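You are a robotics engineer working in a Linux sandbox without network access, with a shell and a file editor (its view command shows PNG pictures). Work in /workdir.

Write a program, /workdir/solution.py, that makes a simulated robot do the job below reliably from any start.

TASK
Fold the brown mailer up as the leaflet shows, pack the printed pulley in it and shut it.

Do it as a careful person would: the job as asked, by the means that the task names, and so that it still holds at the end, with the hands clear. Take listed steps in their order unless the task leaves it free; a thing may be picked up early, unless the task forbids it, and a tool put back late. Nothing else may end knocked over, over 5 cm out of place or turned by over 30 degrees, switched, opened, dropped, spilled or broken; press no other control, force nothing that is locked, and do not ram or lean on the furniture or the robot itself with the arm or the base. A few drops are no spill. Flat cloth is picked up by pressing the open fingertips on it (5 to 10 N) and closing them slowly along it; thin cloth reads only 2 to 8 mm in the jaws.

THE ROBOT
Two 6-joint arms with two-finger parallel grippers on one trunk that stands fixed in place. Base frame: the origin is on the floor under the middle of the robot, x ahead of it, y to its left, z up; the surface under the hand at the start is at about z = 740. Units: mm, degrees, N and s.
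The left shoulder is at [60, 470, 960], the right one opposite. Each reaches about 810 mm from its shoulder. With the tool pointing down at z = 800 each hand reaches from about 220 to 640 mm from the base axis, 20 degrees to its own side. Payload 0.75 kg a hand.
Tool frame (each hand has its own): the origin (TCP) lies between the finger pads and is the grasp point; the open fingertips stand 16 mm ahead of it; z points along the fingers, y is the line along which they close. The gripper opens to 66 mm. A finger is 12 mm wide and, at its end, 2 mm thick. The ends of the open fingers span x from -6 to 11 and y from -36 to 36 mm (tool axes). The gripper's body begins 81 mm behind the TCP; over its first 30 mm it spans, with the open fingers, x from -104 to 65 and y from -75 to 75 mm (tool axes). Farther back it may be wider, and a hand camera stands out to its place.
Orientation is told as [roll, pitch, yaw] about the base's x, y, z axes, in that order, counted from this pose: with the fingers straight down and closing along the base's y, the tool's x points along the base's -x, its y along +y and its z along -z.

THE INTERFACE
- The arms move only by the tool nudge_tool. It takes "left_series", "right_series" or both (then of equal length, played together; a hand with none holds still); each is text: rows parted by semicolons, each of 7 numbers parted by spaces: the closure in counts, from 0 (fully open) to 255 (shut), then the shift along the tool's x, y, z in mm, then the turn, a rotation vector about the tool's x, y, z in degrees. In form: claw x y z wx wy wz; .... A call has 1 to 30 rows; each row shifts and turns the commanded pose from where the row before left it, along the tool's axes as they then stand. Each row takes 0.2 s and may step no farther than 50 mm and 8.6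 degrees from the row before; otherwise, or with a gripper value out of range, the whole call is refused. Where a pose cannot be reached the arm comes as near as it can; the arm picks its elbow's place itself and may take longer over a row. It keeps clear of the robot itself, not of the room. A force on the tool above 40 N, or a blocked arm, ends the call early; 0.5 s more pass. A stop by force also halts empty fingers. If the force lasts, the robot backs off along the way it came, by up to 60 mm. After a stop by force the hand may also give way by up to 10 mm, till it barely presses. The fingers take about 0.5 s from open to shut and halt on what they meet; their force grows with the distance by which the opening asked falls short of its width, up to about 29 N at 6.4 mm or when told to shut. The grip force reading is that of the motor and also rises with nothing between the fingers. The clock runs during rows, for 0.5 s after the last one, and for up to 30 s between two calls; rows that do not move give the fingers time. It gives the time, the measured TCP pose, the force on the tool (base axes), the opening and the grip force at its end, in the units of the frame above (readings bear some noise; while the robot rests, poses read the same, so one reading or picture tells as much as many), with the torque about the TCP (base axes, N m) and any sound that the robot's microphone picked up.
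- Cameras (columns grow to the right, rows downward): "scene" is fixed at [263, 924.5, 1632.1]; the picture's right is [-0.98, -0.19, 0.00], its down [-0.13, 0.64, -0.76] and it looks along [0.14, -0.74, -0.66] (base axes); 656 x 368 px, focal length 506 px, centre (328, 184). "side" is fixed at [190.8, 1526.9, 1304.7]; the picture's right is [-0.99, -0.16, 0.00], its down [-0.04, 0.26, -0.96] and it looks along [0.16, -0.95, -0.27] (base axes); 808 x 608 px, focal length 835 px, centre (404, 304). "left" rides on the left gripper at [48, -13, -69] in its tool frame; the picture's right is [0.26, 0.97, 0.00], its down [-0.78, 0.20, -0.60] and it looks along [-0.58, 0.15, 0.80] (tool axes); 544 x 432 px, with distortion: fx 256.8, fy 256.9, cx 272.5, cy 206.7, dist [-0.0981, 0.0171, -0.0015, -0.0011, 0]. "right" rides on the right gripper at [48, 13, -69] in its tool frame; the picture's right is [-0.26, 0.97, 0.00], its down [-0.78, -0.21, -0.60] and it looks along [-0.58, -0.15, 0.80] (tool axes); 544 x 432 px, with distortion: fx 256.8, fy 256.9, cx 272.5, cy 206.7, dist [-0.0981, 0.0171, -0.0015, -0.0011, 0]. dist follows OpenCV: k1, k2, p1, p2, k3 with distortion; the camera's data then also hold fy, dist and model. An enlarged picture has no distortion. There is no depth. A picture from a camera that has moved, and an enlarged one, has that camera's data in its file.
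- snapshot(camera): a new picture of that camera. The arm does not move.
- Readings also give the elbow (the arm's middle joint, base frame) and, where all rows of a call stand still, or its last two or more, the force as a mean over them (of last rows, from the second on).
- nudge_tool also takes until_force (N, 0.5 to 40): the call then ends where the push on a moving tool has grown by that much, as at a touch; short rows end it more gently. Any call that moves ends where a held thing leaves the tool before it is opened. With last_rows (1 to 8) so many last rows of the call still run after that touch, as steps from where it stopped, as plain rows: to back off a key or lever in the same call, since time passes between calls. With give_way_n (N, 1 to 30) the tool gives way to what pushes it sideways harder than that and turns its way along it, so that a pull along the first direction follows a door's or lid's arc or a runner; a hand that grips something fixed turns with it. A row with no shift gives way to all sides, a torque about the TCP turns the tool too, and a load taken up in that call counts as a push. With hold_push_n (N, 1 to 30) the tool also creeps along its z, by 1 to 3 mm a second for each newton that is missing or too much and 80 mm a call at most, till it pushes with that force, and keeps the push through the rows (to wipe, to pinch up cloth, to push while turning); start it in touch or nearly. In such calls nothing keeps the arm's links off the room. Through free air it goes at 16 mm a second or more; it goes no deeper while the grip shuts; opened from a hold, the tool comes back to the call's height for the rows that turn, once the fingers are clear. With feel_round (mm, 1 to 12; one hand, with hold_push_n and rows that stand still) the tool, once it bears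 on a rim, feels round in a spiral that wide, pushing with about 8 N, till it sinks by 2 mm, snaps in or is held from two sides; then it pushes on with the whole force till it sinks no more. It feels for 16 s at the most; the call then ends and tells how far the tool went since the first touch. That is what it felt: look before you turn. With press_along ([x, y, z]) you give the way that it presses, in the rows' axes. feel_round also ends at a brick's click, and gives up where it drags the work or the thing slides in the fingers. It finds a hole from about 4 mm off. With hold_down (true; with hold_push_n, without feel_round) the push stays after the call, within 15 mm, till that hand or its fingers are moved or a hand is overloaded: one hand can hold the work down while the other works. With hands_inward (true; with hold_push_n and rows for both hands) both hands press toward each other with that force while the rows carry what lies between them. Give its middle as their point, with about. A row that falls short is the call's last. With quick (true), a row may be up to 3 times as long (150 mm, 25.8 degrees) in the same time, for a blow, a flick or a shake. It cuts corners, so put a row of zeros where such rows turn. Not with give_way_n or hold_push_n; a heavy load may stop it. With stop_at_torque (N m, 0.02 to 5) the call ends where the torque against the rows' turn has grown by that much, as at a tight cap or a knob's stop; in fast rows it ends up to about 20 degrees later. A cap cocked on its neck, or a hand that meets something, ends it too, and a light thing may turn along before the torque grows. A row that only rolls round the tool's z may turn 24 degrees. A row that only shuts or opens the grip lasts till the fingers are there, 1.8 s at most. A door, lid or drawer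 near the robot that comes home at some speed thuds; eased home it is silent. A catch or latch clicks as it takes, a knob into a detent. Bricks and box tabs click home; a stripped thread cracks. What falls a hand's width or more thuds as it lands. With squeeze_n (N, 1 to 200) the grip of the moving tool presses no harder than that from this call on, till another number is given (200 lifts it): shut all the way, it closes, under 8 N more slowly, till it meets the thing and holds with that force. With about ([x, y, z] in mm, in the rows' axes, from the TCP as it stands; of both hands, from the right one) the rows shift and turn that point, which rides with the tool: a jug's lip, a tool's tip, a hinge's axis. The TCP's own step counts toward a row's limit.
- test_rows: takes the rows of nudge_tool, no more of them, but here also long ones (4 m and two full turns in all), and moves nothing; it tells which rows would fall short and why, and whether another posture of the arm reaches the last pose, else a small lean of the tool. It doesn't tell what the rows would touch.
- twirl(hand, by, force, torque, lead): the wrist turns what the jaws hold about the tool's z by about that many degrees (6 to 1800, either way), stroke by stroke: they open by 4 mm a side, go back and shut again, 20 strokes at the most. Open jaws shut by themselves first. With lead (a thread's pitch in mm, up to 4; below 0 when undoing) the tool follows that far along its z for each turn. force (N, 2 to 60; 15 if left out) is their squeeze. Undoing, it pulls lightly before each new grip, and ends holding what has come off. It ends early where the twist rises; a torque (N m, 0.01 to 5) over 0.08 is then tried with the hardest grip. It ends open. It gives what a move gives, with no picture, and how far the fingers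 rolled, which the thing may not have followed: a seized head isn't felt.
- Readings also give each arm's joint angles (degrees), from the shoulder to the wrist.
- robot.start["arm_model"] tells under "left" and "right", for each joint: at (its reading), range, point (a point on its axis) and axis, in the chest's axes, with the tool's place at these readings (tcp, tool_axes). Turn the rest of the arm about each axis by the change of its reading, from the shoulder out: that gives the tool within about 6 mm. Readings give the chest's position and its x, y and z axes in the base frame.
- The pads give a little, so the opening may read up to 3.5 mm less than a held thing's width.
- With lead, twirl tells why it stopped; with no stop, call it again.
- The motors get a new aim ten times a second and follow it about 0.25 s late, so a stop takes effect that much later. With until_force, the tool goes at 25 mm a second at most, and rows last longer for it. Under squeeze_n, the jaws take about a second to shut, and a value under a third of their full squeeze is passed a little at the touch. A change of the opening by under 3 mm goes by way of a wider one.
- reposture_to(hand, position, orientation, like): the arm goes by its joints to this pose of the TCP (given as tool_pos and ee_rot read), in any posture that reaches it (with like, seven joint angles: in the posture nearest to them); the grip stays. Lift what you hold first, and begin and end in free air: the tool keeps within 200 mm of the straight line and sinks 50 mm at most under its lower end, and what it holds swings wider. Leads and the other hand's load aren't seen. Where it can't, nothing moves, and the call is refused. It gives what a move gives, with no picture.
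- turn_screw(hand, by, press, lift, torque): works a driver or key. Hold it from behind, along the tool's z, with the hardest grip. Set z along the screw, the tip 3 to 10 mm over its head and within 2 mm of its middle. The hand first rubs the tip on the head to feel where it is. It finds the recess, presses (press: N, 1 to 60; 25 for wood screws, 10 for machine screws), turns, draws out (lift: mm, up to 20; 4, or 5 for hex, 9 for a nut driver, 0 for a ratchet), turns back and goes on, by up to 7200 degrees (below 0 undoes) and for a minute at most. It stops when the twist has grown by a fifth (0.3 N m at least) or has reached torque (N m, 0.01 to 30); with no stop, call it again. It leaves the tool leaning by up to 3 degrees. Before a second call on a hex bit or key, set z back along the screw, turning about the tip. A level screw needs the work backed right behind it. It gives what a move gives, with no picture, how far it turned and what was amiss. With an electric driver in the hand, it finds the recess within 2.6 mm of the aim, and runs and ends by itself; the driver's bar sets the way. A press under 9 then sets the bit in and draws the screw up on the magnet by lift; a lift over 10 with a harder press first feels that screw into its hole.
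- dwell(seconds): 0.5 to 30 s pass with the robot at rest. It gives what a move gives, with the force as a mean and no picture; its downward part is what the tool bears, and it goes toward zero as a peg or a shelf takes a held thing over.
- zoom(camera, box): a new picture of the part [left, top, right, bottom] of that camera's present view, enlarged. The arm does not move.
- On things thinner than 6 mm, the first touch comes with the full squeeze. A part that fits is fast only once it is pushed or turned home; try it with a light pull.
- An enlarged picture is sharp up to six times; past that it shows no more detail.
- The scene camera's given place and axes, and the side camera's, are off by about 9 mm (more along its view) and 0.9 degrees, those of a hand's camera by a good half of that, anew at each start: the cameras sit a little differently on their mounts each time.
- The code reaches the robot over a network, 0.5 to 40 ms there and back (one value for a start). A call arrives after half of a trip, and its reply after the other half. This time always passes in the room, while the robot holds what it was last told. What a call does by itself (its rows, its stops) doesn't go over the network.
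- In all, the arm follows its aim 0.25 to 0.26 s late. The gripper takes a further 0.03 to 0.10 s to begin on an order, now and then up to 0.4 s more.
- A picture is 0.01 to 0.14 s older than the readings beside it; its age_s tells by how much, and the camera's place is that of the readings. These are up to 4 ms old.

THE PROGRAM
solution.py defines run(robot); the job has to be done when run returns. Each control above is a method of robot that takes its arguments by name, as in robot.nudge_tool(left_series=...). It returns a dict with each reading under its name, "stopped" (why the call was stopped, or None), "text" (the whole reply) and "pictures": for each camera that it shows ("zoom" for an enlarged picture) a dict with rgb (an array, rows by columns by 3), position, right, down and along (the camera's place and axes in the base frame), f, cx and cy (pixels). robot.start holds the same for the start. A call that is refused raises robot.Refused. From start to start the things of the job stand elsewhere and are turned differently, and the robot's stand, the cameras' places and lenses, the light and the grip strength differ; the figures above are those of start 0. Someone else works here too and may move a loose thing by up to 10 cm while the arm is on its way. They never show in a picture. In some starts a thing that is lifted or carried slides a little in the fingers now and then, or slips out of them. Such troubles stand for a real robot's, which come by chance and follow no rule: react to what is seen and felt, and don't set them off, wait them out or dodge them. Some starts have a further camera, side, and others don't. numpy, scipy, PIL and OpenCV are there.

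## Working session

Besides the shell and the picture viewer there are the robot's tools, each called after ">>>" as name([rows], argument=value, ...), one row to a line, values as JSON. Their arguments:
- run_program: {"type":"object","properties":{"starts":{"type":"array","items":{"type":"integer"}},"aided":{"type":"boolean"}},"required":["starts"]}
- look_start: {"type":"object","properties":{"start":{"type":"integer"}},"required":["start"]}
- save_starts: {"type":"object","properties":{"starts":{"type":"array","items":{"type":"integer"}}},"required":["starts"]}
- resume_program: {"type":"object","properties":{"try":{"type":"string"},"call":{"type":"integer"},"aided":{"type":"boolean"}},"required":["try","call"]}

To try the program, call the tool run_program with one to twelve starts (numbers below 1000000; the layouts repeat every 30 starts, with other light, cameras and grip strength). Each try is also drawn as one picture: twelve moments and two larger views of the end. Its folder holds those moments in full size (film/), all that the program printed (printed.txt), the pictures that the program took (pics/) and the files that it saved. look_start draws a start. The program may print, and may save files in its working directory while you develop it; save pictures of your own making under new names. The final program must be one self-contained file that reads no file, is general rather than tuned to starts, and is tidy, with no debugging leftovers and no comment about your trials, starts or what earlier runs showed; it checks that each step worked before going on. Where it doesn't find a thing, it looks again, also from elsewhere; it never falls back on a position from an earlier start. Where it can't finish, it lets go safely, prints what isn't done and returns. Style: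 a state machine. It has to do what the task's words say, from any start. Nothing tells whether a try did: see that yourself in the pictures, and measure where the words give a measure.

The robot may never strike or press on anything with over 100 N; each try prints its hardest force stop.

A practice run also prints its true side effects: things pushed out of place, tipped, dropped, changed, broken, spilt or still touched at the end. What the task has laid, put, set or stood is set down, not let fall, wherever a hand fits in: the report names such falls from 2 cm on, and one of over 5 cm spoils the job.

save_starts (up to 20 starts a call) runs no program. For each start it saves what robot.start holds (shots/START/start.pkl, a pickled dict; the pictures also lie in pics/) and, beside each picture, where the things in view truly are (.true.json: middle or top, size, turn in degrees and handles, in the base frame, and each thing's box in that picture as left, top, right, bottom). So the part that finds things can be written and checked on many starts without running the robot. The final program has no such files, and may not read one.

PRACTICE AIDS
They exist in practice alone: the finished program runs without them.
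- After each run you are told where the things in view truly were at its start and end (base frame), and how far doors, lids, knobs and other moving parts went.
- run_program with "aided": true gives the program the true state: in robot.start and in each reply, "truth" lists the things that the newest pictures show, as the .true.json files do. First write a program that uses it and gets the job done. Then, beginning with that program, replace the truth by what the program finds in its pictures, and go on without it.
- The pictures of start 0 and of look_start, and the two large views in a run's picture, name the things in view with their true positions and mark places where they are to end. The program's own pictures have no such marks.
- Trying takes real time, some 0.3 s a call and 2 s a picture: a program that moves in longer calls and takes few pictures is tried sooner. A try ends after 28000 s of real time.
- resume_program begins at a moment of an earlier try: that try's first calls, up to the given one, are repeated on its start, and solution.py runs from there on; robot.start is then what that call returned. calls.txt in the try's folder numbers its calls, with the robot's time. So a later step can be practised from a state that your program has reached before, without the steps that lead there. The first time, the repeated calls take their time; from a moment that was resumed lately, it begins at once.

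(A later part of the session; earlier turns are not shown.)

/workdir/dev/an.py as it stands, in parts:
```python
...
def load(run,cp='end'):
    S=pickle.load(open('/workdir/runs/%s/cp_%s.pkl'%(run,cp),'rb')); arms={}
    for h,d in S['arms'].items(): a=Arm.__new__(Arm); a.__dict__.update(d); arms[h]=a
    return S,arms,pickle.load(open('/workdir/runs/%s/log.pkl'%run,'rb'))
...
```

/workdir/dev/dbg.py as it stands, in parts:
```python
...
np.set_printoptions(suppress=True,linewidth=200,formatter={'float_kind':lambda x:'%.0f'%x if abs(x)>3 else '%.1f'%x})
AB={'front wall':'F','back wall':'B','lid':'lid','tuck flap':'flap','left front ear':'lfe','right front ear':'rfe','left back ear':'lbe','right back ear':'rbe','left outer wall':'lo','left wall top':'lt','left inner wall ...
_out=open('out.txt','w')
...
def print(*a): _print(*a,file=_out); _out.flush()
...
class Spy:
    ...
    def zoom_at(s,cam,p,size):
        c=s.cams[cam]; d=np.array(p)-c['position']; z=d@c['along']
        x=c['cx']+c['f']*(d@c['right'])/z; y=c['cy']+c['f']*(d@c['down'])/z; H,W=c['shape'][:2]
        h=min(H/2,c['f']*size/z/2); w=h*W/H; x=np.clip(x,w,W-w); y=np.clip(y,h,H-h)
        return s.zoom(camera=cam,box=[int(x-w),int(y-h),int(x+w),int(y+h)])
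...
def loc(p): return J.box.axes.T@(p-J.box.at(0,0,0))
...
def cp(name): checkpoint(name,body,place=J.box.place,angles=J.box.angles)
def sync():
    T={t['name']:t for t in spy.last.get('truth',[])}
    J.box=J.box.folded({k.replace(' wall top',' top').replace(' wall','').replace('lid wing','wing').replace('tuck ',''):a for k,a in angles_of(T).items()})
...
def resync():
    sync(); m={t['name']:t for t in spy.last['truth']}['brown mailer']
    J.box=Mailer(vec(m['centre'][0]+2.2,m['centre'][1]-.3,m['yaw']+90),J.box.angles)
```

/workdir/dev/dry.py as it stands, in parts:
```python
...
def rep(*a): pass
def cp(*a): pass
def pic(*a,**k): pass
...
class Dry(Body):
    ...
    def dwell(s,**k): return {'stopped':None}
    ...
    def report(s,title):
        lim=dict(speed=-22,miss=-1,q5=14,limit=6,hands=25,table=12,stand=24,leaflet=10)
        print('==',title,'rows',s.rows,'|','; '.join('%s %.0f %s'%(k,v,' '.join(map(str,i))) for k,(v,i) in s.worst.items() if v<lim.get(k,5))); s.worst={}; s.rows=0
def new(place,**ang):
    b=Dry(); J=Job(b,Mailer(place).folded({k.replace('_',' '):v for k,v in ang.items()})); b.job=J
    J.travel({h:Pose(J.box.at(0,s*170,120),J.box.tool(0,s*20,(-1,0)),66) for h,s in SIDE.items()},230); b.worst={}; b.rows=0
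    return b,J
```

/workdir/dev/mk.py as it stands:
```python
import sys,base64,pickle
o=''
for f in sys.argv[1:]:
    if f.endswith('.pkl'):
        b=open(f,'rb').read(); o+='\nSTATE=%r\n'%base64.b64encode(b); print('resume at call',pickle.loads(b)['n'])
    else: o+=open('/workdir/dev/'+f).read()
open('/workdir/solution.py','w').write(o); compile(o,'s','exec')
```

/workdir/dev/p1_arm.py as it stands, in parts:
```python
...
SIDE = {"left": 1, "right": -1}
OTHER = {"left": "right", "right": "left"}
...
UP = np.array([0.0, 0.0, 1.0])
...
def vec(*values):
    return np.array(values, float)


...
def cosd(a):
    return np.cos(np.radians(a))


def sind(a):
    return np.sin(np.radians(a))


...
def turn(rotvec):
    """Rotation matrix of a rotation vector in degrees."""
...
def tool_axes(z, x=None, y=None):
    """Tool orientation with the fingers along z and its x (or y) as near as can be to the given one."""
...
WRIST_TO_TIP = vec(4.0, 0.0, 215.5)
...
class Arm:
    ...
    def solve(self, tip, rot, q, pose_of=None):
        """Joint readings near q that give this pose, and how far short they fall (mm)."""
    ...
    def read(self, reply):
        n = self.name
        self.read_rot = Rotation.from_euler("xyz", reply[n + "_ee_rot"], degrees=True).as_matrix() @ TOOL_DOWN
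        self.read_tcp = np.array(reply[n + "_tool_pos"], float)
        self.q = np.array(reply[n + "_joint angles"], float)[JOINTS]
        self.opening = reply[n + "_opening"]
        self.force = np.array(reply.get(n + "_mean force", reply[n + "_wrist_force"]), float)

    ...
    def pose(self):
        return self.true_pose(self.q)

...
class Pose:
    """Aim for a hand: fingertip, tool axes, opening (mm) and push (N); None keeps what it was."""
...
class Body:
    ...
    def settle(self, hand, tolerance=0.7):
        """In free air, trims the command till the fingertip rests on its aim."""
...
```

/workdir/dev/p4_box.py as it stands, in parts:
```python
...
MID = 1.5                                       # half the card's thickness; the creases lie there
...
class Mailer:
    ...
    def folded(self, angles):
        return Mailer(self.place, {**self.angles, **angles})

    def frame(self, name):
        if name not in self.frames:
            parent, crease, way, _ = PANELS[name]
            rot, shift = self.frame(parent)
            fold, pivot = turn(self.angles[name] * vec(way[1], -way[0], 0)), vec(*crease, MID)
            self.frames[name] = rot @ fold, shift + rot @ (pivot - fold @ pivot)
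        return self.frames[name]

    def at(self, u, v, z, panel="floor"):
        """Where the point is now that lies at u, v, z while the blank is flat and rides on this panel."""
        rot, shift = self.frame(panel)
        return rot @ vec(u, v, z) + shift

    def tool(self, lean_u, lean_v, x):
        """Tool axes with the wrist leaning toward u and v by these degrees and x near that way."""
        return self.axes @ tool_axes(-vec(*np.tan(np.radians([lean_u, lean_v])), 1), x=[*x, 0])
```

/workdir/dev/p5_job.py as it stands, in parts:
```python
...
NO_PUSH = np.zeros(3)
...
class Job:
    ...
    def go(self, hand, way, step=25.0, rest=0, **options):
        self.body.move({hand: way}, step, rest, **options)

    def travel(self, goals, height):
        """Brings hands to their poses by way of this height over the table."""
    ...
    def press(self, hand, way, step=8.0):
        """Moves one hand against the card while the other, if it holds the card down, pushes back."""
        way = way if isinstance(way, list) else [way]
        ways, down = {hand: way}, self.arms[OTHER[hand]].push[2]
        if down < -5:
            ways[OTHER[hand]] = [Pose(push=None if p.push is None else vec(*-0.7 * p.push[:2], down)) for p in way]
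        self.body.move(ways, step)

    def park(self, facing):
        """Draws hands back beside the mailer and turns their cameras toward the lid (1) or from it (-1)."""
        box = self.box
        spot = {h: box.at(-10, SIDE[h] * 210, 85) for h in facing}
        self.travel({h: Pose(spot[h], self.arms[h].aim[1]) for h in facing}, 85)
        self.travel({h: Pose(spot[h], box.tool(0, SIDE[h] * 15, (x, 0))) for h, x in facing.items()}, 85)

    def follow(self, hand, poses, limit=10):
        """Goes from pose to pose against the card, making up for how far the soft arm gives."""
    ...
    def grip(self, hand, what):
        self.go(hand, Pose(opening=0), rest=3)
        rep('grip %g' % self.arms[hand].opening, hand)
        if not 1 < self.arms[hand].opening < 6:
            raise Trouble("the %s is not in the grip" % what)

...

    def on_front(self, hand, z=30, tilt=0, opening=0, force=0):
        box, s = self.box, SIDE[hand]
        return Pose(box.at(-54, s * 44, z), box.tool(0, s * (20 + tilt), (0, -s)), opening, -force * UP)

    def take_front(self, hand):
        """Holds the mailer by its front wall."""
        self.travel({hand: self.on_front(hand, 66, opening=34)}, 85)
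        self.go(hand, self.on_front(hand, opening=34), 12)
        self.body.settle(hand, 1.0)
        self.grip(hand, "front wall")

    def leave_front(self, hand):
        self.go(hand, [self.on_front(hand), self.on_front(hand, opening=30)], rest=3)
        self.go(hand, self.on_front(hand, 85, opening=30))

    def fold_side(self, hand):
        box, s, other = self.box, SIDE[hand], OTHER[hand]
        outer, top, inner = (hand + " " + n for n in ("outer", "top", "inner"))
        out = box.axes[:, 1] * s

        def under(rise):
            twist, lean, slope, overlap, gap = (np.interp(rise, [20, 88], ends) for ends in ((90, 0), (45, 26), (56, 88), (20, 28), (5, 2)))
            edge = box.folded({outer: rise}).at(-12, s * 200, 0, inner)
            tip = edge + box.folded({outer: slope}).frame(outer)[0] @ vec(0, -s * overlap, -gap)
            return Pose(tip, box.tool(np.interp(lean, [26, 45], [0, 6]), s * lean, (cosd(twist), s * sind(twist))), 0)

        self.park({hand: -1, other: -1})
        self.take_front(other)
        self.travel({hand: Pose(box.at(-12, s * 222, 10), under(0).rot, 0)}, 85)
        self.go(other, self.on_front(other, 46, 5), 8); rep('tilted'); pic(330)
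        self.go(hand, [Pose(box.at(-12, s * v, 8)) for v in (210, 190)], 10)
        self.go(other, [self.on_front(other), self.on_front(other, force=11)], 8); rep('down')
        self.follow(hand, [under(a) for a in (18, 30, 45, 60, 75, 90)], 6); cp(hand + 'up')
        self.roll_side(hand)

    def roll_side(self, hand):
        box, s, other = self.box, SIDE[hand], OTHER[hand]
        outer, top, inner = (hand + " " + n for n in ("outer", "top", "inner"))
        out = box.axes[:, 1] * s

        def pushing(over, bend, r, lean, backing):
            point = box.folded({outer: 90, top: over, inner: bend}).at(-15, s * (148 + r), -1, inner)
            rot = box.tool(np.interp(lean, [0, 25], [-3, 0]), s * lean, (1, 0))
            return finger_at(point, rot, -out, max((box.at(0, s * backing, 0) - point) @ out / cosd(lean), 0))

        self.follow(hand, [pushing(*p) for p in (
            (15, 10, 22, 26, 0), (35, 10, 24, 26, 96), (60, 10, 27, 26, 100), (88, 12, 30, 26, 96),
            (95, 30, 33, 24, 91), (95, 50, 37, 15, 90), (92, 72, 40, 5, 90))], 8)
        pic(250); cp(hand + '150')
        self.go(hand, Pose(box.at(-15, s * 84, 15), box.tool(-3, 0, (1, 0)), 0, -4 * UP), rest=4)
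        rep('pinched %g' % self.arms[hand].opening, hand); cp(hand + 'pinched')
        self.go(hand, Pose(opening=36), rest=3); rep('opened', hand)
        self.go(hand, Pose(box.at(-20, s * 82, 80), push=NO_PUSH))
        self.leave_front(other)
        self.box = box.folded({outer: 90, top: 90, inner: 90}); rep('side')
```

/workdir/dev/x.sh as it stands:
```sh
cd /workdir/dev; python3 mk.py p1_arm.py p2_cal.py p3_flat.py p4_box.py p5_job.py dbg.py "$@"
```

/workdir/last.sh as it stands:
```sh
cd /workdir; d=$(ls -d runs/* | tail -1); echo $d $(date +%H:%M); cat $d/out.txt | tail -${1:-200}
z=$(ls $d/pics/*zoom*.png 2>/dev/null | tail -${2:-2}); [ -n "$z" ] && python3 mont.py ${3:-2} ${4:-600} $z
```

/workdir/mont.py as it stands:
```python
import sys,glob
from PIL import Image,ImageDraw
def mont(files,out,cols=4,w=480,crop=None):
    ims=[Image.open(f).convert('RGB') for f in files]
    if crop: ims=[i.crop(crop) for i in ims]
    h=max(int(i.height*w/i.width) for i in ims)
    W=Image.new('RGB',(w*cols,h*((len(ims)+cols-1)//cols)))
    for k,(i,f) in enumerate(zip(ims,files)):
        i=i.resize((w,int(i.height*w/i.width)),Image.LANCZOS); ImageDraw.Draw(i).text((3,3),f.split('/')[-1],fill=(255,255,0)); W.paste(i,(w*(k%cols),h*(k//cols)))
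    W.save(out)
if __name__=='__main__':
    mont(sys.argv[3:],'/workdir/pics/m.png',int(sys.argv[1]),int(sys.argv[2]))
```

```bash
cd /workdir/dev && python3 - <<'E'
s=open('p5_job.py').read()
s=s[:s.index("        self.follow(hand, [pushing(*p) for p in (")]+'''        self.follow(hand, [pushing(*p) for p in (
            (15, 10, 22, 26, 0), (35, 10, 24, 26, 96), (60, 10, 27, 26, 100), (88, 12, 29, 24, 96),
            (96, 28, 32, 14, 92), (96, 45, 42, 4, 92))], 8)
        upright = box.tool(-3, 0, (1, 0))
        self.press(hand, [Pose(box.at(-15, s * 73, 8), upright, 40, -4 * UP), Pose(box.at(-15, s * 73, 4), push=-4 * UP)]); rep('low', hand)
        for attempt in range(4):
            self.go(hand, Pose(box.at(-15, s * 85, 6), upright, 0, NO_PUSH), 3, rest=4, squeeze_n=24)
            rep('pinched %g' % self.arms[hand].opening, hand)
            if self.arms[hand].opening < 11:
                break
            self.go(hand, Pose(opening=self.arms[hand].opening + 6, push=-3 * UP), rest=2)
        self.go(hand, Pose(opening=24), rest=3, squeeze_n=200); rep('opened', hand)
        self.go(hand, [Pose(box.at(-15, s * 85, 68)), Pose(opening=0)], rest=2)
        self.body.settle(hand, 1.0)
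        self.go(hand, [Pose(box.at(-15, s * 85, 58)), Pose(push=-18 * UP)], 4, rest=8); rep('seated', hand)
        self.go(hand, [Pose(push=NO_PUSH), Pose(box.at(-20, s * 110, 85))])
        self.box = box.folded({outer: 90, top: 90, inner: 90}); rep('side')

    def fold_wing(self, hand):
        box, s, wing = self.box, SIDE[hand], hand + " wing"

        def on_wing(angle, u=180, opening=0):
            b = box.folded({wing: angle, "lid": box.angles["lid"] + np.interp(angle, [100, 150], [0, 4])})
            return Pose(b.at(u, s * 110, MID, wing), b.frame(wing)[0] @ tool_axes([-cosd(18), -s * sind(18), 0], x=[0, s, 0]), opening)

        self.travel({hand: on_wing(0, 212, 40)}, 165)
        self.go(hand, on_wing(0, opening=40), 12)
        self.body.settle(hand, 1.0)
        self.grip(hand, wing); cp(hand + 'winggrip')
        for a in (30, 60, 90, 120, 140, 155, 165):
            self.go(hand, [on_wing(a - 10), on_wing(a)]); rep(a, hand)
        pic(300, 110)
        self.body.robot.dwell(seconds=10)
        self.go(hand, [on_wing(a) for a in range(155, 94, -10)])
        self.go(hand, Pose(opening=24), rest=3)
        self.go(hand, [on_wing(95, 215, 24), Pose(box.at(-20, s * 150, 165))])
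        self.box = box.folded({wing: 92}); rep(wing)

    def pack(self, hand, pulley):
        box, arm = self.box, self.arms[hand]
        laid = box.tool(-30, 0, (-1, 0))

        def ease(rot):
            q, miss = arm.solve(pulley, rot, np.r_[arm.aim_q[:3], 0, 60, 0])
            return min(q[4], 35) - abs(q[3]) / 20 - miss - max(0, np.linalg.norm(pulley - rot @ WRIST_TO_TIP - arm.shoulder) - 560)

        rot = max((turn([0, 0, yaw]) @ laid for yaw in range(-90, 91, 15)), key=ease)
        grasp = laid @ vec(0, 0, 9) + 22 * UP
        offset = rot @ laid.T @ grasp
        self.travel({hand: Pose(pulley + offset + 30 * UP, rot, 66)}, 110)
        self.body.settle(hand)
        self.go(hand, Pose(pulley + offset), 8)
        self.body.settle(hand)
        self.go(hand, Pose(opening=0), rest=3); rep('pulley %g' % arm.opening, hand)
        self.travel({hand: Pose(box.at(5, 0, 25) + grasp, laid)}, 105); rep('over %g' % arm.opening, hand); pic()
        self.go(hand, [Pose(box.at(5, 0, 4) + grasp), Pose(push=-2 * UP)], 5)
        self.go(hand, Pose(opening=64, push=NO_PUSH), rest=3)
        self.go(hand, Pose(box.at(-25, 0, 100)), 15); rep('packed', hand)

    def tuck_in(self, hand):
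        box, s = self.box, SIDE[hand]
        start = box.angles["lid"] + box.angles["back"]

        def on_flap(lid, flap, v=60, opening=0):
            b = box.folded({"lid": lid - box.angles["back"], "flap": flap})
            return Pose(b.at(238, s * v, MID, "flap"), b.frame("flap")[0] @ tool_axes([sind(14), -s * cosd(14), 0], x=[FLAP_X, 0, 0]), opening)

        self.travel({hand: on_flap(start, 0, 100, 40)}, 170)
        self.go(hand, on_flap(start, 0, opening=40), 12)
        self.body.settle(hand, 1.0)
        self.grip(hand, "flap"); cp('flapgrip')
        last = vec(start, 0)
        for goal in ((start + 4, 30), (start + 10, 60), (115, 85), (135, 100), (147, 108), (153, 108), (160, 104)):
            self.go(hand, [on_flap(*(last + (goal - last) * f)) for f in (1 / 3, 2 / 3, 1)], 8); rep(goal, hand)
            last = vec(*goal)
            if goal[0] in (147, 160): pic(250, 70)
        cp('tucked')
        self.go(hand, Pose(opening=9), rest=3); rep('let go', hand)
        self.go(hand, on_flap(160, 104, 125, 9), 10)
        self.box = box.folded({"lid": 160 - box.angles["back"], "flap": 100}); rep('out', hand)

    def press_lid(self, hand):
        box, s = self.box, SIDE[hand]

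        def on_lid(lid, gap=2):
            b = box.folded({"lid": lid - box.angles["back"]})
            return Pose(b.at(195, 0, -gap, "lid"), box.tool(0, s * 10, (-1, 0)), 0)

        self.travel({hand: on_lid(150, 8)}, 125)
        self.follow(hand, [on_lid(a) for a in (162, 170, 177, 181, 181)], 8)
        self.body.robot.dwell(seconds=10)
        self.go(hand, [Pose(push=NO_PUSH), on_lid(181, 70)], 8); rep('shut', hand)


FLAP_X = 1
'''
s=s.replace('''        self.park({hand: -1, other: -1})
        self.take_front(other)
''','')
s=s.replace('''        self.go(hand, self.on_front(hand, 85, opening=30))
''','''        self.go(hand, [self.on_front(hand, 85, opening=30), Pose(self.box.at(-40, SIDE[hand] * 190, 85))])
''')
open('p5_job.py','w').write(s)
E
cat > e.py <<'E'
def exp():
    global QUIET
    J.roll_side('left'); resync(); assert J.box.angles['left outer']>85
    J.leave_front('right'); J.take_front('left'); QUIET=True; J.fold_side('right'); QUIET=False; resync(); cp('sides'); assert J.box.angles['right outer']>85
    J.fold_wing('right'); resync()
    J.leave_front('left'); J.take_front('right'); J.fold_wing('left'); J.leave_front('right'); resync(); cp('wings')
    J.pack('left',vec(564,301,744)); resync(); cp('packed')
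    J.tuck_in('left'); resync(); J.press_lid('left'); pic(250)
E
cat > t2.py <<'E'
from dry import *
import dry
for place in ((355,-15,-6),(387,1,-6)):
    b,J=new(place,front=88,back=86,lid=6,left_front_ear=88,right_front_ear=88,left_back_ear=88,right_back_ear=88); print(place)
    J.take_front('right')
    for h in ('left','right'):
        b.skip=(h+' front ear',h+' back ear','front')
        J.fold_side(h); b.report('side')
        if h=='left': J.leave_front('right'); J.take_front('left')
    b.skip=('front','right wing'); J.fold_wing('right'); b.report('rw')
    b.skip=('front',); J.leave_front('left'); J.take_front('right'); b.report('swap')
    b.skip=('front','left wing'); J.fold_wing('left'); J.leave_front('right'); b.report('lw')
    b.skip=(); J.pack('left',vec(564,301,744)); b.report('pack')
    J.tuck_in('left'); b.report('tuck'); J.press_lid('left'); b.report('press')
E
python3 t2.py
```

```text
(355, -15, -6)
== side rows 128 | hands 13 rail cam press:36; R>front 0 tip grip:111
== side rows 183 | hands 13 cam rail press:36; L>flap 0 mount tr@take_front:221
== rw rows 81 | R>lid 0 finger fold_wing:288; R>flap 0 finger fold_wing:288
== swap rows 38 | R>right wing 0 rail take_front:222
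== lw rows 109 | L>lid 1 finger fold_wing:288; L>flap 0 finger fold_wing:288; R>right wing 0 rail tr@fold_wing:283
== pack rows 60 | L>lid 0 finger tr@pack:312; L>flap 0 rail tr@pack:312; L>left wing 0 finger tr@pack:312
== tuck rows 82 | L>flap 0 finger tr@tuck_in:325; L>left outer 4 tip tuck_in:336; L>left top 2 tip tuck_in:336; L>left inner 4 tip tuck_in:336; L>left wing 1 finger tuck_in:331
== press rows 46 | L>lid 0 tip press:36; L>flap 0 finger press:36
(387, 1, -6)
== side rows 128 | hands 13 rail cam press:36; R>front 0 tip grip:111
== side rows 184 | hands 13 cam rail press:36; L>flap 0 mount tr@take_front:221
== rw rows 81 | R>lid 1 finger fold_wing:288; R>flap 0 finger fold_wing:288
== swap rows 39 | R>right wing 0 rail take_front:222
== lw rows 109 | L>lid 1 finger fold_wing:288; L>flap 0 finger fold_wing:288; R>right wing 0 rail tr@fold_wing:283
== pack rows 58 | L>lid 2 finger tr@pack:312; L>flap 0 rail tr@pack:312; L>left wing 0 finger tr@pack:312
== tuck rows 82 | L>flap 0 finger tr@tuck_in:325; L>left outer 4 tip tuck_in:336; L>left top 2 tip tuck_in:336; L>left inner 4 tip tuck_in:336; L>left wing 1 finger tuck_in:331
== press rows 46 | L>lid 0 tip press:36; L>flap 0 finger press:36
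```

```bash
cd /workdir/dev && python3 - <<'E'
s=open('p5_job.py').read()
s=s.replace("def on_front(self, hand, z=30,","def on_front(self, hand, z=32,").replace("box.at(-54, s * 44, z), box.tool(0, s * (20 + tilt), (0, -s))","box.at(-54, s * 47, z), box.tool(0, s * (23 + tilt), (0, -s))").replace("self.on_front(other, 46, 5)","self.on_front(other, 48, 5)")
s=s.replace('''    def fold_wing(self, hand):
        box, s, wing = self.box, SIDE[hand], hand + " wing"
''','''    def fold_wing(self, hand):
        box, s, wing, other = self.box, SIDE[hand], hand + " wing", OTHER[hand]

        def on_side(z, opening, force=0):
            return Pose(box.at(-27, -s * 85, z), box.tool(-15, 0, (1, 0)), opening, -force * UP)
''')
s=s.replace('''        self.travel({hand: on_wing(0, 212, 40)}, 165)
''','''        self.park({hand: -1, other: 1})
        self.travel({other: on_side(70, 40)}, 85)
        self.go(other, on_side(36, 40), 12)
        self.body.settle(other, 1.0)
        self.go(other, [on_side(36, 0), on_side(36, 0, 11)], rest=2)
        self.travel({hand: on_wing(0, 212, 40)}, 165)
''')
s=s.replace('''        self.box = box.folded({wing: 92}); rep(wing)''','''        self.go(other, [on_side(36, 0), on_side(36, 30), on_side(75, 30)], 15)
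        self.box = box.folded({wing: 92}); rep(wing)''')
s=s.replace('''        self.travel({hand: Pose(pulley + offset + 30 * UP, rot, 66)}, 110)''','''        aside = Pose(box.at(-20, SIDE[hand] * 210, 110), laid)
        self.park({hand: -1, OTHER[hand]: -1})
        self.travel({hand: Pose(pulley + offset + 30 * UP, rot, 66)}, 110)''')
s=s.replace('''        self.travel({hand: Pose(box.at(5, 0, 25) + grasp, laid)}, 105);''','''        self.travel({hand: aside}, 105)
        self.go(hand, [Pose(box.at(u, 0, z) + grasp) for u, z in ((-32, 75), (5, 75), (5, 25))]);''')
s=s.replace('''        self.travel({hand: on_flap(start, 0, 100, 40)}, 170)''','''        self.park({hand: -1})
        self.travel({hand: on_flap(start, 0, 110, 40)}, 170)''')
s=s.replace("self.go(hand, Pose(box.at(-25, 0, 100)), 15)","self.go(hand, [Pose(box.at(-5, 0, 50)), Pose(box.at(-32, 0, 90))], 15)")
open('p5_job.py','w').write(s)
for f in ('e.py','t2.py'):
    s=open(f).read()
    s=s.replace("J.leave_front('right'); J.take_front('left')","J.leave_front('right'); J.park({'left':-1,'right':-1}); J.take_front('left')")
    s=s.replace("J.fold_wing('right')","J.leave_front('left'); J.fold_wing('right')").replace("J.leave_front('left'); J.take_front('right'); ","").replace("J.fold_wing('left'); J.leave_front('right')","J.fold_wing('left')")
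    open(f,'w').write(s)
E
python3 t2.py; sh x.sh e.py ../runs/032_start1/cp_leftup.pkl
```

```text
(355, -15, -6)
== side rows 130 | hands 21 rail cam press:36; R>front 0 tip grip:111
== side rows 187 | hands 21 cam rail press:36; L>left top 5 finger grip:111
== rw rows 171 | hands 18 rail cam fold_wing:296; L>left front ear 0 tip fold_wing:290; L>left outer 0 tip fold_wing:290; L>left top 0 finger fold_wing:290; L>left inner 0 tip fold_wing:290; R>lid 0 finger fold_wing:296; R>flap 0 finger fold_wing:296
== swap rows 0 | 
== lw rows 152 | hands 18 cam rail fold_wing:296; stand 17 r mount fold_wing:288; L>lid 1 finger fold_wing:296; L>flap 0 finger fold_wing:296; R>right front ear 0 tip fold_wing:290; R>right outer 0 tip fold_wing:290; R>right top 0 finger fold_wing:290; R>right inner 0 tip fold_wing:290; R>right wing 0 cam fold_wing:288
== pack rows 108 | L>lid 5 mount pack:325; L>flap 1 mount pack:324
== tuck rows 96 | L>flap 0 tip grip:111; L>left outer 4 tip tuck_in:349; L>left top 2 tip tuck_in:349; L>left inner 4 tip tuck_in:349; L>left wing 1 finger tuck_in:344
== press rows 46 | L>lid 0 tip press:36; L>flap 0 finger press:36
(387, 1, -6)
== side rows 129 | hands 21 rail cam press:36; R>front 0 tip grip:111
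== side rows 187 | hands 21 cam rail press:36; L>left top 5 finger grip:111
== rw rows 171 | hands 18 rail cam fold_wing:299; L>left front ear 0 tip fold_wing:290; L>left outer 0 tip fold_wing:290; L>left top 0 finger fold_wing:290; L>left inner 0 tip fold_wing:290; R>lid 1 finger fold_wing:296; R>flap 0 finger fold_wing:296
== swap rows 0 | 
== lw rows 152 | hands 18 cam rail fold_wing:296; L>lid 1 finger fold_wing:296; L>flap 0 finger fold_wing:296; R>right front ear 0 tip fold_wing:290; R>right outer 0 tip fold_wing:290; R>right top 0 finger fold_wing:290; R>right inner 0 tip fold_wing:290; R>right wing 0 cam fold_wing:288
== pack rows 109 | L>lid 5 mount pack:325; L>flap 1 mount pack:324
== tuck rows 97 | L>flap 0 tip grip:111; L>left outer 4 tip tuck_in:349; L>left top 2 tip tuck_in:349; L>left inner 4 tip tuck_in:349; L>left wing 1 finger tuck_in:344
== press rows 46 | L>lid 0 tip press:36; L>flap 0 finger press:36
resume at call 192
```

```bash
cd /workdir/dev && sed -i 's/((-32, 75), (5, 75), (5, 25))/((-32, 75), (-8, 65), (5, 25))/; s/box.tool(-30, 0, (-1, 0))/box.tool(-33, 0, (-1, 0))/' p5_job.py && sh x.sh e.py ../runs/032_start1/cp_leftup.pkl
```

```text
resume at call 192
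```

>>> resume_program(try="032_start1", call=192, aided=true)

```text
start 1: the program ran to its end; ended at 389 s after 7 calls; force stops 1, the hardest at 40 N; side effects: po box front is still touched; po box left side is still touched; po box left roll is still touched; po box left inner is still touched; picture: runs/035_start1/film.png
truly, at the start (base frame, mm): brown mailer middle [393.0, 18.0, 741.0], turned -96.0 degrees; printed pulley middle [562.0, 301.0, 756.0], turned 72.0 degrees; brown mailer inside top [397.0, 17.0, 743.0], turned -96.0 degrees; brown mailer right front ear middle [304.0, -83.0, 741.0], turned to -0.0 degrees (shut 90.0, open 0.0); brown mailer right outer wall middle [382.0, -97.0, 741.0], turned to -0.0 degrees (shut 90.0, open 0.0); brown mailer right wall top middle [379.0, -127.0, 741.0], turned to 0.0 degrees (shut 90.0, open 0.0); brown mailer right inner wall middle [376.0, -156.0, 741.0], turned to 0.0 degrees (shut 90.0, open 0.0); brown mailer front wall middle [313.0, 25.0, 741.0], turned to 0.0 degrees (shut 90.0, open 0.0); brown mailer right back ear middle [461.0, -98.0, 741.0], turned to 0.0 degrees (shut 90.0, open 0.0); brown mailer back wall middle [473.0, 10.0, 741.0], turned to -0.0 degrees (shut 90.0, open 0.0); brown mailer left inner wall middle [410.0, 191.0, 741.0], turned to 0.0 degrees (shut 90.0, open 0.0); brown mailer left wall top middle [407.0, 162.0, 741.0], turned to 0.0 degrees (shut 90.0, open 0.0); brown mailer left front ear middle [325.0, 133.0, 741.0], turned to -0.0 degrees (shut 90.0, open 0.0); brown mailer left outer wall middle [404.0, 132.0, 741.0], turned to -0.0 degrees (shut 90.0, open 0.0); brown mailer right lid wing middle [543.0, -94.0, 741.0], turned to 0.0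 degrees (shut 90.0, open 0.0); brown mailer lid middle [552.0, 2.0, 741.0], turned to -0.0 degrees (shut 90.0, open 0.0)
truly, at the end (base frame, mm): brown mailer middle [386.0, -2.0, 741.0], turned -99.0 degrees; printed pulley middle [562.0, 301.0, 756.0], turned 72.0 degrees; brown mailer inside top [390.0, -2.0, 743.0], turned -99.0 degrees; brown mailer left inner wall middle [394.0, 54.0, 803.0], turned to 10.2 degrees (shut 90.0, open 0.0); brown mailer left wall top middle [399.0, 82.0, 796.0], turned to 65.8 degrees (shut 90.0, open 0.0); brown mailer right front ear middle [343.0, -83.0, 767.0], turned to 85.8 degrees (shut 90.0, open 0.0); brown mailer left outer wall middle [399.0, 85.0, 768.0], turned to 90.9 degrees (shut 90.0, open 0.0); brown mailer left front ear middle [367.0, 82.0, 767.0], turned to 102.1 degrees (shut 90.0, open 0.0); brown mailer front wall middle [332.0, 6.0, 768.0], turned to 89.6 degrees (shut 90.0, open 0.0); brown mailer left back ear middle [431.0, 75.0, 769.0], turned to 96.2 degrees (shut 90.0, open 0.0); brown mailer left lid wing middle [457.0, 85.0, 848.0], turned to 1.4 degrees (shut 90.0, open 0.0); brown mailer right outer wall middle [369.0, -115.0, 742.0], turned to 0.8 degrees (shut 90.0, open 0.0); brown mailer right back ear middle [406.0, -95.0, 769.0], turned to 79.3 degrees (shut 90.0, open 0.0); brown mailer lid middle [443.0, -10.0, 847.0], turned to 6.4 degrees (shut 90.0, open 0.0); brown mailer back wall middle [442.0, -10.0, 768.0], turned to 84.6 degrees (shut 90.0, open 0.0); brown mailer right wall top middle [364.0, -145.0, 742.0], turned to 0.6 degrees (shut 90.0, open 0.0)
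truly, parts that move: brown mailer right front ear turns from 90 (shut) to 0 (open) degrees: -0 at the start, -0 to 85.9 on the way, 85.8 at the end; brown mailer right outer wall turns from 90 (shut) to 0 (open) degrees: -0 at the start, -0.1 to 2.4 on the way, 0.8 at the end; brown mailer right wall top turns from 90 (shut) to 0 (open) degrees: 0 at the start, -1 to 0.6 on the way, 0.6 at the end; brown mailer right inner wall turns from 90 (shut) to 0 (open) degrees: 0 at the start, 0 to 1.2 on the way, 0.7 at the end; brown mailer front wall turns from 90 (shut) to 0 (open) degrees: 0 at the start, 0 to 90 on the way, 89.6 at the end; brown mailer right back ear turns from 90 (shut) to 0 (open) degrees: 0 at the start, 0 to 79.3 on the way, 79.3 at the end; brown mailer back wall turns from 90 (shut) to 0 (open) degrees: -0 at the start, -0 to 87.2 on the way, 84.6 at the end; brown mailer left inner wall turns from 90 (shut) to 0 (open) degrees: 0 at the start, 0 to 12.9 on the way, 10.2 at the end
```

```bash
sh /workdir/last.sh 200 12 4 400
```

```text
runs/035_start1 18:15
f[-0.1 -2.0 9] #193 L [-10 81 85] lag [-5 -1.2 -3] box 383,1,-7 t0 F=90 B=85 lid=6 lfe=90 rfe=86 lbe=90 rbe=79 lo=90 lt=12 li=9
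f[1.0 -2.9 1.7] #194 L [-10 77 84] lag [-5 6 -11] lt=27 li=13
f[0.3 -0.8 -1.3] #195 L [-12 69 67] lag [-2.6 10 -8] lt=51
f[4 -5 -16] #196 L [-11 68 65] lag [-4 6 -22] box 383,0,-7 t0 lfe=107 lbe=99 lt=54
STOP stopped in row 2 (left hand): the force on the tool passed i
()}, options)
    ~~~~~~~~~^^^^^^^^^^^^^^^^^^^^^^^^^^^^^^^^^^^^^^^^^^^^^^^^^^^^^^^^^^
  File "solution.py", line 287, in play
    raise Trouble(stop)
<run_path>.Trouble: stopped in row 2 (left hand): the force on the tool passed its limit at 40 N (the readings are from after the stop); the commanded pose is now the measured one

fail #197 L [-6 69 60] lag [0.0 0.0 0.0] R [-56 -44 29] lag [0.0 0.0 0.0] box 386,-2,-9 t0 lfe=103 lbe=96 lt=66 li=10
CHECKPOINT end 199
```

```bash
cd /workdir/dev && python3 - <<'E'
s=open('p5_job.py').read()
s=s.replace("(15, 10, 22, 26, 0), (35, 10, 24, 26, 96), (60, 10, 27, 26, 100), (88, 12, 29, 24, 96),\n            (96, 28, 32, 14, 92), (96, 45, 42, 4, 92))","(15, 10, 25, 26, 0), (35, 10, 26, 26, 120), (60, 10, 27, 26, 116), (88, 12, 29, 24, 106),\n            (96, 28, 32, 14, 94), (96, 45, 42, 4, 93))")
s=s.replace("max((box.at(0, s * backing, 0) - point) @ out / cosd(lean), 0))","np.clip((box.at(0, s * backing, 0) - point) @ out / cosd(lean), 0, 66))")
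open('p5_job.py','w').write(s)
E
sh x.sh e.py ../runs/032_start1/cp_leftup.pkl
```

```text
resume at call 192
```

>>> resume_program(try="032_start1", call=192, aided=true)

```text
start 1: the program ran to its end; ended at 561 s after 98 calls; force stops 0; side effects: po box right inner is still touched; picture: runs/036_start1/film.png
truly, at the start (base frame, mm): brown mailer middle [393.0, 18.0, 741.0], turned -96.0 degrees; printed pulley middle [562.0, 301.0, 756.0], turned 72.0 degrees; brown mailer inside top [397.0, 17.0, 743.0], turned -96.0 degrees; brown mailer right front ear middle [304.0, -83.0, 741.0], turned to -0.0 degrees (shut 90.0, open 0.0); brown mailer right outer wall middle [382.0, -97.0, 741.0], turned to -0.0 degrees (shut 90.0, open 0.0); brown mailer right wall top middle [379.0, -127.0, 741.0], turned to 0.0 degrees (shut 90.0, open 0.0); brown mailer right inner wall middle [376.0, -156.0, 741.0], turned to 0.0 degrees (shut 90.0, open 0.0); brown mailer front wall middle [313.0, 25.0, 741.0], turned to 0.0 degrees (shut 90.0, open 0.0); brown mailer right back ear middle [461.0, -98.0, 741.0], turned to 0.0 degrees (shut 90.0, open 0.0); brown mailer back wall middle [473.0, 10.0, 741.0], turned to -0.0 degrees (shut 90.0, open 0.0); brown mailer left inner wall middle [410.0, 191.0, 741.0], turned to 0.0 degrees (shut 90.0, open 0.0); brown mailer left wall top middle [407.0, 162.0, 741.0], turned to 0.0 degrees (shut 90.0, open 0.0); brown mailer left front ear middle [325.0, 133.0, 741.0], turned to -0.0 degrees (shut 90.0, open 0.0); brown mailer left outer wall middle [404.0, 132.0, 741.0], turned to -0.0 degrees (shut 90.0, open 0.0); brown mailer right lid wing middle [543.0, -94.0, 741.0], turned to 0.0 degrees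 (shut 90.0, open 0.0); brown mailer lid middle [552.0, 2.0, 741.0], turned to -0.0 degrees (shut 90.0, open 0.0)
truly, at the end (base frame, mm): brown mailer middle [412.0, 67.0, 742.0], turned -92.0 degrees; printed pulley middle [562.0, 301.0, 756.0], turned 72.0 degrees; brown mailer inside top [416.0, 67.0, 743.0], turned -92.0 degrees; brown mailer right inner wall middle [406.0, -81.0, 768.0], turned to 89.7 degrees (shut 90.0, open 0.0); brown mailer right front ear middle [368.0, -25.0, 772.0], turned to 68.7 degrees (shut 90.0, open 0.0); brown mailer right wall top middle [406.0, -78.0, 741.0], turned to 0.8 degrees (shut 90.0, open 0.0); brown mailer right outer wall middle [407.0, -48.0, 741.0], turned to -0.2 degrees (shut 90.0, open 0.0); brown mailer left lid wing middle [496.0, 160.0, 845.0], turned to 1.0 degrees (shut 90.0, open 0.0); brown mailer lid middle [493.0, 63.0, 844.0], turned to 4.8 degrees (shut 90.0, open 0.0); brown mailer tuck flap middle [510.0, 63.0, 917.0], turned to -3.9 degrees (shut 90.0, open 0.0); brown mailer right back ear middle [448.0, -24.0, 772.0], turned to 78.3 degrees (shut 90.0, open 0.0); brown mailer left inner wall middle [416.0, 166.0, 794.0], turned to 62.5 degrees (shut 90.0, open 0.0); brown mailer left back ear middle [455.0, 152.0, 772.0], turned to 84.6 degrees (shut 90.0, open 0.0); brown mailer back wall middle [474.0, 64.0, 767.0], turned to 73.0 degrees (shut 90.0, open 0.0); brown mailer right lid wing middle [471.0, -13.0, 849.0], turned to 90.1 degrees (shut 90.0, open 0.0); brown mailer left wall top middle [417.0, 191.0, 783.0], turned to 53.3 degrees (shut 90.0, open 0.0)
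truly, parts that move: brown mailer right front ear turns from 90 (shut) to 0 (open) degrees: -0 at the start, -0 to 90 on the way, 68.7 at the end; brown mailer right outer wall turns from 90 (shut) to 0 (open) degrees: -0 at the start, -0.2 to 90.5 on the way, -0.2 at the end; brown mailer right wall top turns from 90 (shut) to 0 (open) degrees: 0 at the start, 0 to 97.6 on the way, 0.8 at the end; brown mailer right inner wall turns from 90 (shut) to 0 (open) degrees: 0 at the start, 0 to 110.2 on the way, 89.7 at the end; brown mailer front wall turns from 90 (shut) to 0 (open) degrees: 0 at the start, 0 to 91.6 on the way, 73.6 at the end; brown mailer right back ear turns from 90 (shut) to 0 (open) degrees: 0 at the start, 0 to 90.4 on the way, 78.3 at the end; brown mailer back wall turns from 90 (shut) to 0 (open) degrees: -0 at the start, -0 to 88.4 on the way, 73 at the end; brown mailer left inner wall turns from 90 (shut) to 0 (open) degrees: 0 at the start, 0 to 109.4 on the way, 62.5 at the end
```

```bash
sh /workdir/last.sh 200 12 4 400
```

```text
runs/036_start1 18:25
f[-0.3 -2.0 10] #193 L [-9 81 87] lag [-6 -2.5 -2.1] box 383,1,-7 t0 F=90 B=85 lid=6 lfe=90 rfe=86 lbe=90 rbe=79 lo=90 lt=12 li=9
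f[0.6 -1.2 4] #194 L [-13 83 79] lag [-2.5 11 -11] lt=32 li=12
f[1.0 -0.7 -1.4] #195 L [-12 78 64] lag [-2.9 9 -9] lt=49
f[0.2 0.0 -5] #196 L [-12 78 42] lag [-3 1.8 -1.3] lbe=88 lo=84 lt=89
f[0.9 -0.5 -6] #197 L [-18 75 28] lag [2.7 -0.6 5] lo=88 lt=97 li=29
f[1.4 -1.2 -5] #198 L [-16 73 19] lag [0.5 0.5 2.7] li=40
low #199 L [-14 73 2.5] lag [-1.1 0.2 1.5] box 382,2,-7 t0 li=46
pinched 8.4 #200 L [-14 88 2.6] lag [-1.2 -3 3] box 383,2,-7 t0 lo=90 lt=71 li=109
opened #201 L [-14 88 2.6] lag [-1.0 -3 3] 
seated #206 L [-15 86 58] lag [-0.2 -0.8 0.4] li=107
side #207 L [-20 111 86] lag [-0.2 -1.2 -1.4] R [-57 -43 29] lag [3 -1.4 0.7] 
grip 2 #217 L [-53 47 32] lag [-1.1 -0.1 -0.2] box 383,0,-7 t0 
tilted #219 L [-53 49 44] lag [-0.9 -1.8 4] R [-13 -222 11] lag [0.7 0.1 -0.9] box 384,-1,-7 t5 
down #223 L [-54 50 31] lag [-0.1 -2.8 0.5] R [-11 -192 8] lag [-1.0 1.9 -0.3] box 384,3,-6 t0 ro=11 rt=6 ri=6
CHECKPOINT rightup 229
low #236 R [-16 -73 4] lag [1.4 -0.2 -0.0] box 383,1,-7 t0 rfe=89 rbe=89 ro=89 rt=98 ri=52
pinched 8.4 #237 R [-14 -85 5] lag [-0.9 0.2 1.1] box 384,1,-6 t0 lo=84 lt=57 li=79 rt=70 ri=110
opened #238 R [-15 -87 5] lag [-0.4 2.3 1.2] box 384,0,-6 t0 ri=108
seated #244 R [-15 -85 59] lag [0.4 0.5 -0.8] 
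side #245 L [-52 48 31] lag [-1.6 -0.9 0.9] R [-19 -112 83] lag [-0.9 1.7 2.1] 
CHECKPOINT sides 245
grip 2.5 #260 R [58 -110 128] lag [-2.9 0.4 -0.6] box 397,-4,-9 t0 F=87 lid=10 lfe=88 lo=51 li=65 ri=106 B=87
CHECKPOINT rightwinggrip 260
30 #261 R [46 -108 127] lag [-7 2.1 -0.7] box 396,-4,-10 t0 lid=7 rw=27
60 #262 R [34 -96 128] lag [-7 2.8 -1.7] box 395,-5,-10 t0 rw=56
90 #263 R [30 -82 127] lag [-8 4 -1.5] box 396,-5,-10 t0 lbe=87 rw=86
120 #264 R [33 -66 128] lag [-8 5 -2.4] box 396,-5,-10 t1 rw=117
140 #265 R [37 -58 127] lag [-7 5 -2.2] lid=8 flap=-10 rw=136
155 #266 R [45 -55 128] lag [-9 7 -2.7] lid=6 flap=-19 rw=147
165 #267 R [51 -55 128] lag [-9 9 -1.8] box 396,-5,-10 t0 lid=3 flap=-15 rw=152
right wing #274 L [-24 93 66] lag [-3 -8 9] R [-19 -150 165] lag [-1.4 -0.2 0.2] box 407,5,-1 t0 lfe=85 rfe=86 lbe=85 lo=46 lt=54 li=63 rt=52 ri=63 rw=91
grip 0 #288 L [55 110 126] lag [0.8 -0.3 0.9] box 412,67,-2 t0 B=73 lid=5 flap=-4 rfe=69 rbe=78 ro=-0 rt=1 ri=90 F=74
ld_wing('left'); resync(); cp('wings')
    ~~~~~~~~~~~^^^^^^^^
  File "solution.py", line 826, in fold_wing
    self.grip(hand, wing); cp(hand + 'winggrip')
    ~~~~~~~~~^^^^^^^^^^^^
  File "solution.py", line 646, in grip
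    raise Trouble("the %s is not in the grip" % what)
<run_path>.Trouble: the left wing is not in the grip

fail #288 L [55 110 126] lag [0.8 -0.3 0.9] R [-25 -84 36] lag [-2.2 -0.6 -0.3] 
CHECKPOINT end 290
```

```bash
cd /workdir/dev; python3 - <<'E'
import pickle
log=pickle.load(open('../runs/036_start1/log.pkl','rb'))
keys=set()
for n,name,k,r in log: keys|=set(r)
print(keys)
for n,name,k,r in log:
    if n==206:
        for t in r['truth']:
            if any(w in t['name'] for w in('left inner','left wall top','left outer')) or t['name']=='brown mailer': print({k:v for k,v in t.items() if k not in('box','boxes')})
    if n in (200,201,202,206,207,217,219,223,229,236,237,238,244,245,250,252,254,256) and 'truth' in r:
        T={t['name']:t for t in r['truth']}
        print(n,[T.get('brown mailer '+k,{}).get('now') for k in('left outer wall','left wall top','left inner wall','right outer wall','right wall top','right inner wall')],T['brown mailer']['centre'],T['brown mailer']['tilt'],r['left_wrist_force'])
E
```

```text
{'clock', '2.85 times; it has an f, cx and cy of its own', 'left_joint angles', 'pictures', 'right_ee_rot', 'left_opening', 'chest axes', 'right_opening', 'right_wrist_force', '1.94 times; it has an f, cx and cy of its own', 'right_mean force', '1.86 times; it has an f, cx and cy of its own', 'stopped', 'right_torque', '3.10 times; it has an f, cx and cy of its own', 'left_torque', 'truth', 'right_tool_pos', 'right_finger_force', 'text', "right joints allow a turn about the tool's z of", 'chest position', 'left_wrist_force', 'left_elbow', 'left_ee_rot', 'right_joint angles', '1.85 times; it has an f, cx and cy of its own', "left joints allow a turn about the tool's z of", 'left_mean force', '2.84 times; it has an f, cx and cy of its own', 'left_finger_force',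 'left_tool_pos', 'right_elbow'}
200 [90.0, 70.8, 109.4, 0.8, 0.6, None] [383.0, 2.0, 741.0] 0 [3.3, -4.0, 0.1]
201 [89.8, 69.8, 108.5, 0.8, 0.6, None] [383.0, 2.0, 741.0] 0 [3.0, -2.4, -2.5]
202 [89.8, 69.7, 108.4, 0.8, 0.6, None] [383.0, 2.0, 741.0] 0 [1.6, -1.3, -2.4]
{'name': 'brown mailer', 'centre': [383.0, 2.0, 741.0], 'size': [176.0, 108.0, 3.0], 'yaw': -97.0, 'tilt': 0, 'foot_top_z': [740.0, 743.0]}
{'name': 'brown mailer left wall top', 'centre': [393.0, 87.0, 796.0], 'moves': 'turns', 'axis': [0.99, -0.11, 0.0], 'pivot': [393.0, 90.0, 794.0], 'now': 70.4, 'shut_open': [90.0, 0.0]}
{'name': 'brown mailer left inner wall', 'centre': [392.0, 82.0, 771.0], 'handles': [[392.0, 82.0, 753.0]], 'moves': 'turns', 'axis': [0.99, -0.11, 0.0], 'pivot': [392.0, 83.0, 797.0], 'now': 107.4, 'shut_open': [90.0, 0.0]}
{'name': 'brown mailer left outer wall', 'centre': [393.0, 90.0, 768.0], 'moves': 'turns', 'axis': [0.99, -0.11, 0.0], 'pivot': [393.0, 90.0, 741.0], 'now': 89.7, 'shut_open': [90.0, 0.0]}
206 [89.7, 70.4, 107.4, 0.8, 0.6, None] [383.0, 2.0, 741.0] 0 [-0.6, -0.8, 17.9]
207 [89.7, 70.0, 107.7, 0.8, 0.6, None] [383.0, 2.0, 741.0] 0 [4.0, -3.8, -0.7]
217 [89.7, 69.9, 107.6, 0.7, 0.6, 0.7] [383.0, 0.0, 742.0] 0 [-3.3, 2.0, 1.8]
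219 [89.7, 69.9, 107.2, 0.7, 0.6, 0.7] [384.0, -1.0, 757.0] 5 [3.2, -4.8, -3.1]
223 [89.7, 69.9, 107.0, 10.9, 6.5, 5.8] [384.0, 3.0, 741.0] 0 [-0.8, 5.6, 14.3]
229 [89.6, 69.9, 106.6, 79.4, 28.5, 5.9] [383.0, 2.0, 742.0] 0 [0.7, 5.3, 14.8]
236 [89.6, 69.9, 106.2, 88.6, 97.6, 52.3] [383.0, 1.0, 741.0] 0 [-0.5, 3.9, 13.6]
237 [83.9, 56.9, 78.6, 90.0, 69.9, 110.2] [384.0, 1.0, 742.0] 0 [-0.1, 1.1, 13.3]
238 [83.9, 56.9, 78.5, 89.8, 69.7, 108.5] [384.0, 0.0, 742.0] 0 [-0.2, 1.0, 13.8]
244 [83.8, 57.0, 78.4, 89.7, 70.5, 107.2] [384.0, 0.0, 741.0] 0 [0.2, 1.6, 12.7]
245 [83.8, 57.0, 78.4, 89.7, 70.0, 107.6] [384.0, 0.0, 742.0] 0 [0.6, 2.4, 13.4]
250 [51.3, 53.9, 63.1, 89.7, 69.9, 107.4] [376.0, 6.0, 741.0] 0 [5.2, -2.2, -1.5]
252 [51.6, 56.2, 64.7, 89.7, 69.9, None] [379.0, 2.0, 741.0] 0 [-6.4, 7.6, 26.7]
254 [51.8, 56.3, 64.5, 89.7, 69.9, None] [380.0, 1.0, 741.0] 0 [-8.7, 7.2, 30.4]
256 [51.7, 56.8, 64.1, 89.7, 69.9, None] [381.0, 1.0, 741.0] 0 [-7.8, 6.0, 30.6]
```

```bash
cd /workdir/dev && python3 - <<'E'
s=open('p5_job.py').read()
a=s.index("        for attempt in range(4):\n            self.go(hand, Pose(box.at(-15, s * 85, 6)"); b=s.index("        self.go(hand, [Pose(push=NO_PUSH), Pose(box.at(-20, s * 110, 85))])")
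s=s[:a]+'''        cp(hand + 'low')
        self.go(hand, Pose(box.at(-15, s * 84, 6), upright, 14, NO_PUSH), 3, rest=2, squeeze_n=24); fine('half', hand)
        self.go(hand, Pose(box.at(-15, s * 85, 15)), 3); fine('raised', hand)
        self.go(hand, Pose(opening=0), rest=4); fine('pinched', hand)
        self.go(hand, Pose(), rest=4, squeeze_n=8); fine('light', hand)
        self.go(hand, Pose(box.at(-15, s * 85, 6), push=-14 * UP), 1.5, rest=4); fine('dragged', hand)
        self.go(hand, Pose(push=NO_PUSH))
        self.go(hand, Pose(opening=24), rest=3, squeeze_n=200); fine('opened', hand)
        self.go(hand, [Pose(box.at(-15, s * 85, 68)), Pose(box.at(-15, s * 83, 68), opening=0)], rest=2)
        self.body.settle(hand, 1.0)
        self.go(hand, [Pose(box.at(-15, s * 83, 58)), Pose(push=-12 * UP)], 4, rest=4); fine('seated', hand)
        self.go(hand, [Pose(push=-24 * UP)], 4, rest=8); fine('seated', hand)
'''+s[b:]
s=s.replace("; rep('side')","; fine('side', hand)")
open('p5_job.py','w').write(s)
open('dbg.py','a').write('''def fine(t,h):
    T={t['name']:t for t in spy.last.get('truth',[])}; a=body.arms[h]
    print(t,'#%d'%spy.n,loc(a.pose[0]),'o',a.opening,'Fz %.0f'%a.force[2],[T.get('brown mailer %s %s'%(h,k),{}).get('now') for k in('outer wall','wall top','inner wall')],T.get('brown mailer',{}).get('centre'))
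''')
s=open('dry.py').read().replace("def sync()","def fine(*a): pass\ndef sync()"); open('dry.py','w').write(s)
E
cp e.py e_rest.py
cat > e.py <<'E'
def exp():
    global QUIET; QUIET=True
    J.roll_side('left'); spy.dwell(seconds=20); fine('later','left'); J.leave_front('right')
    J.park({'left':-1}); spy.zoom_at('scene',J.box.at(0,82,15),110)
E
sh x.sh e.py ../runs/032_start1/cp_leftup.pkl
```

```text
resume at call 192
```

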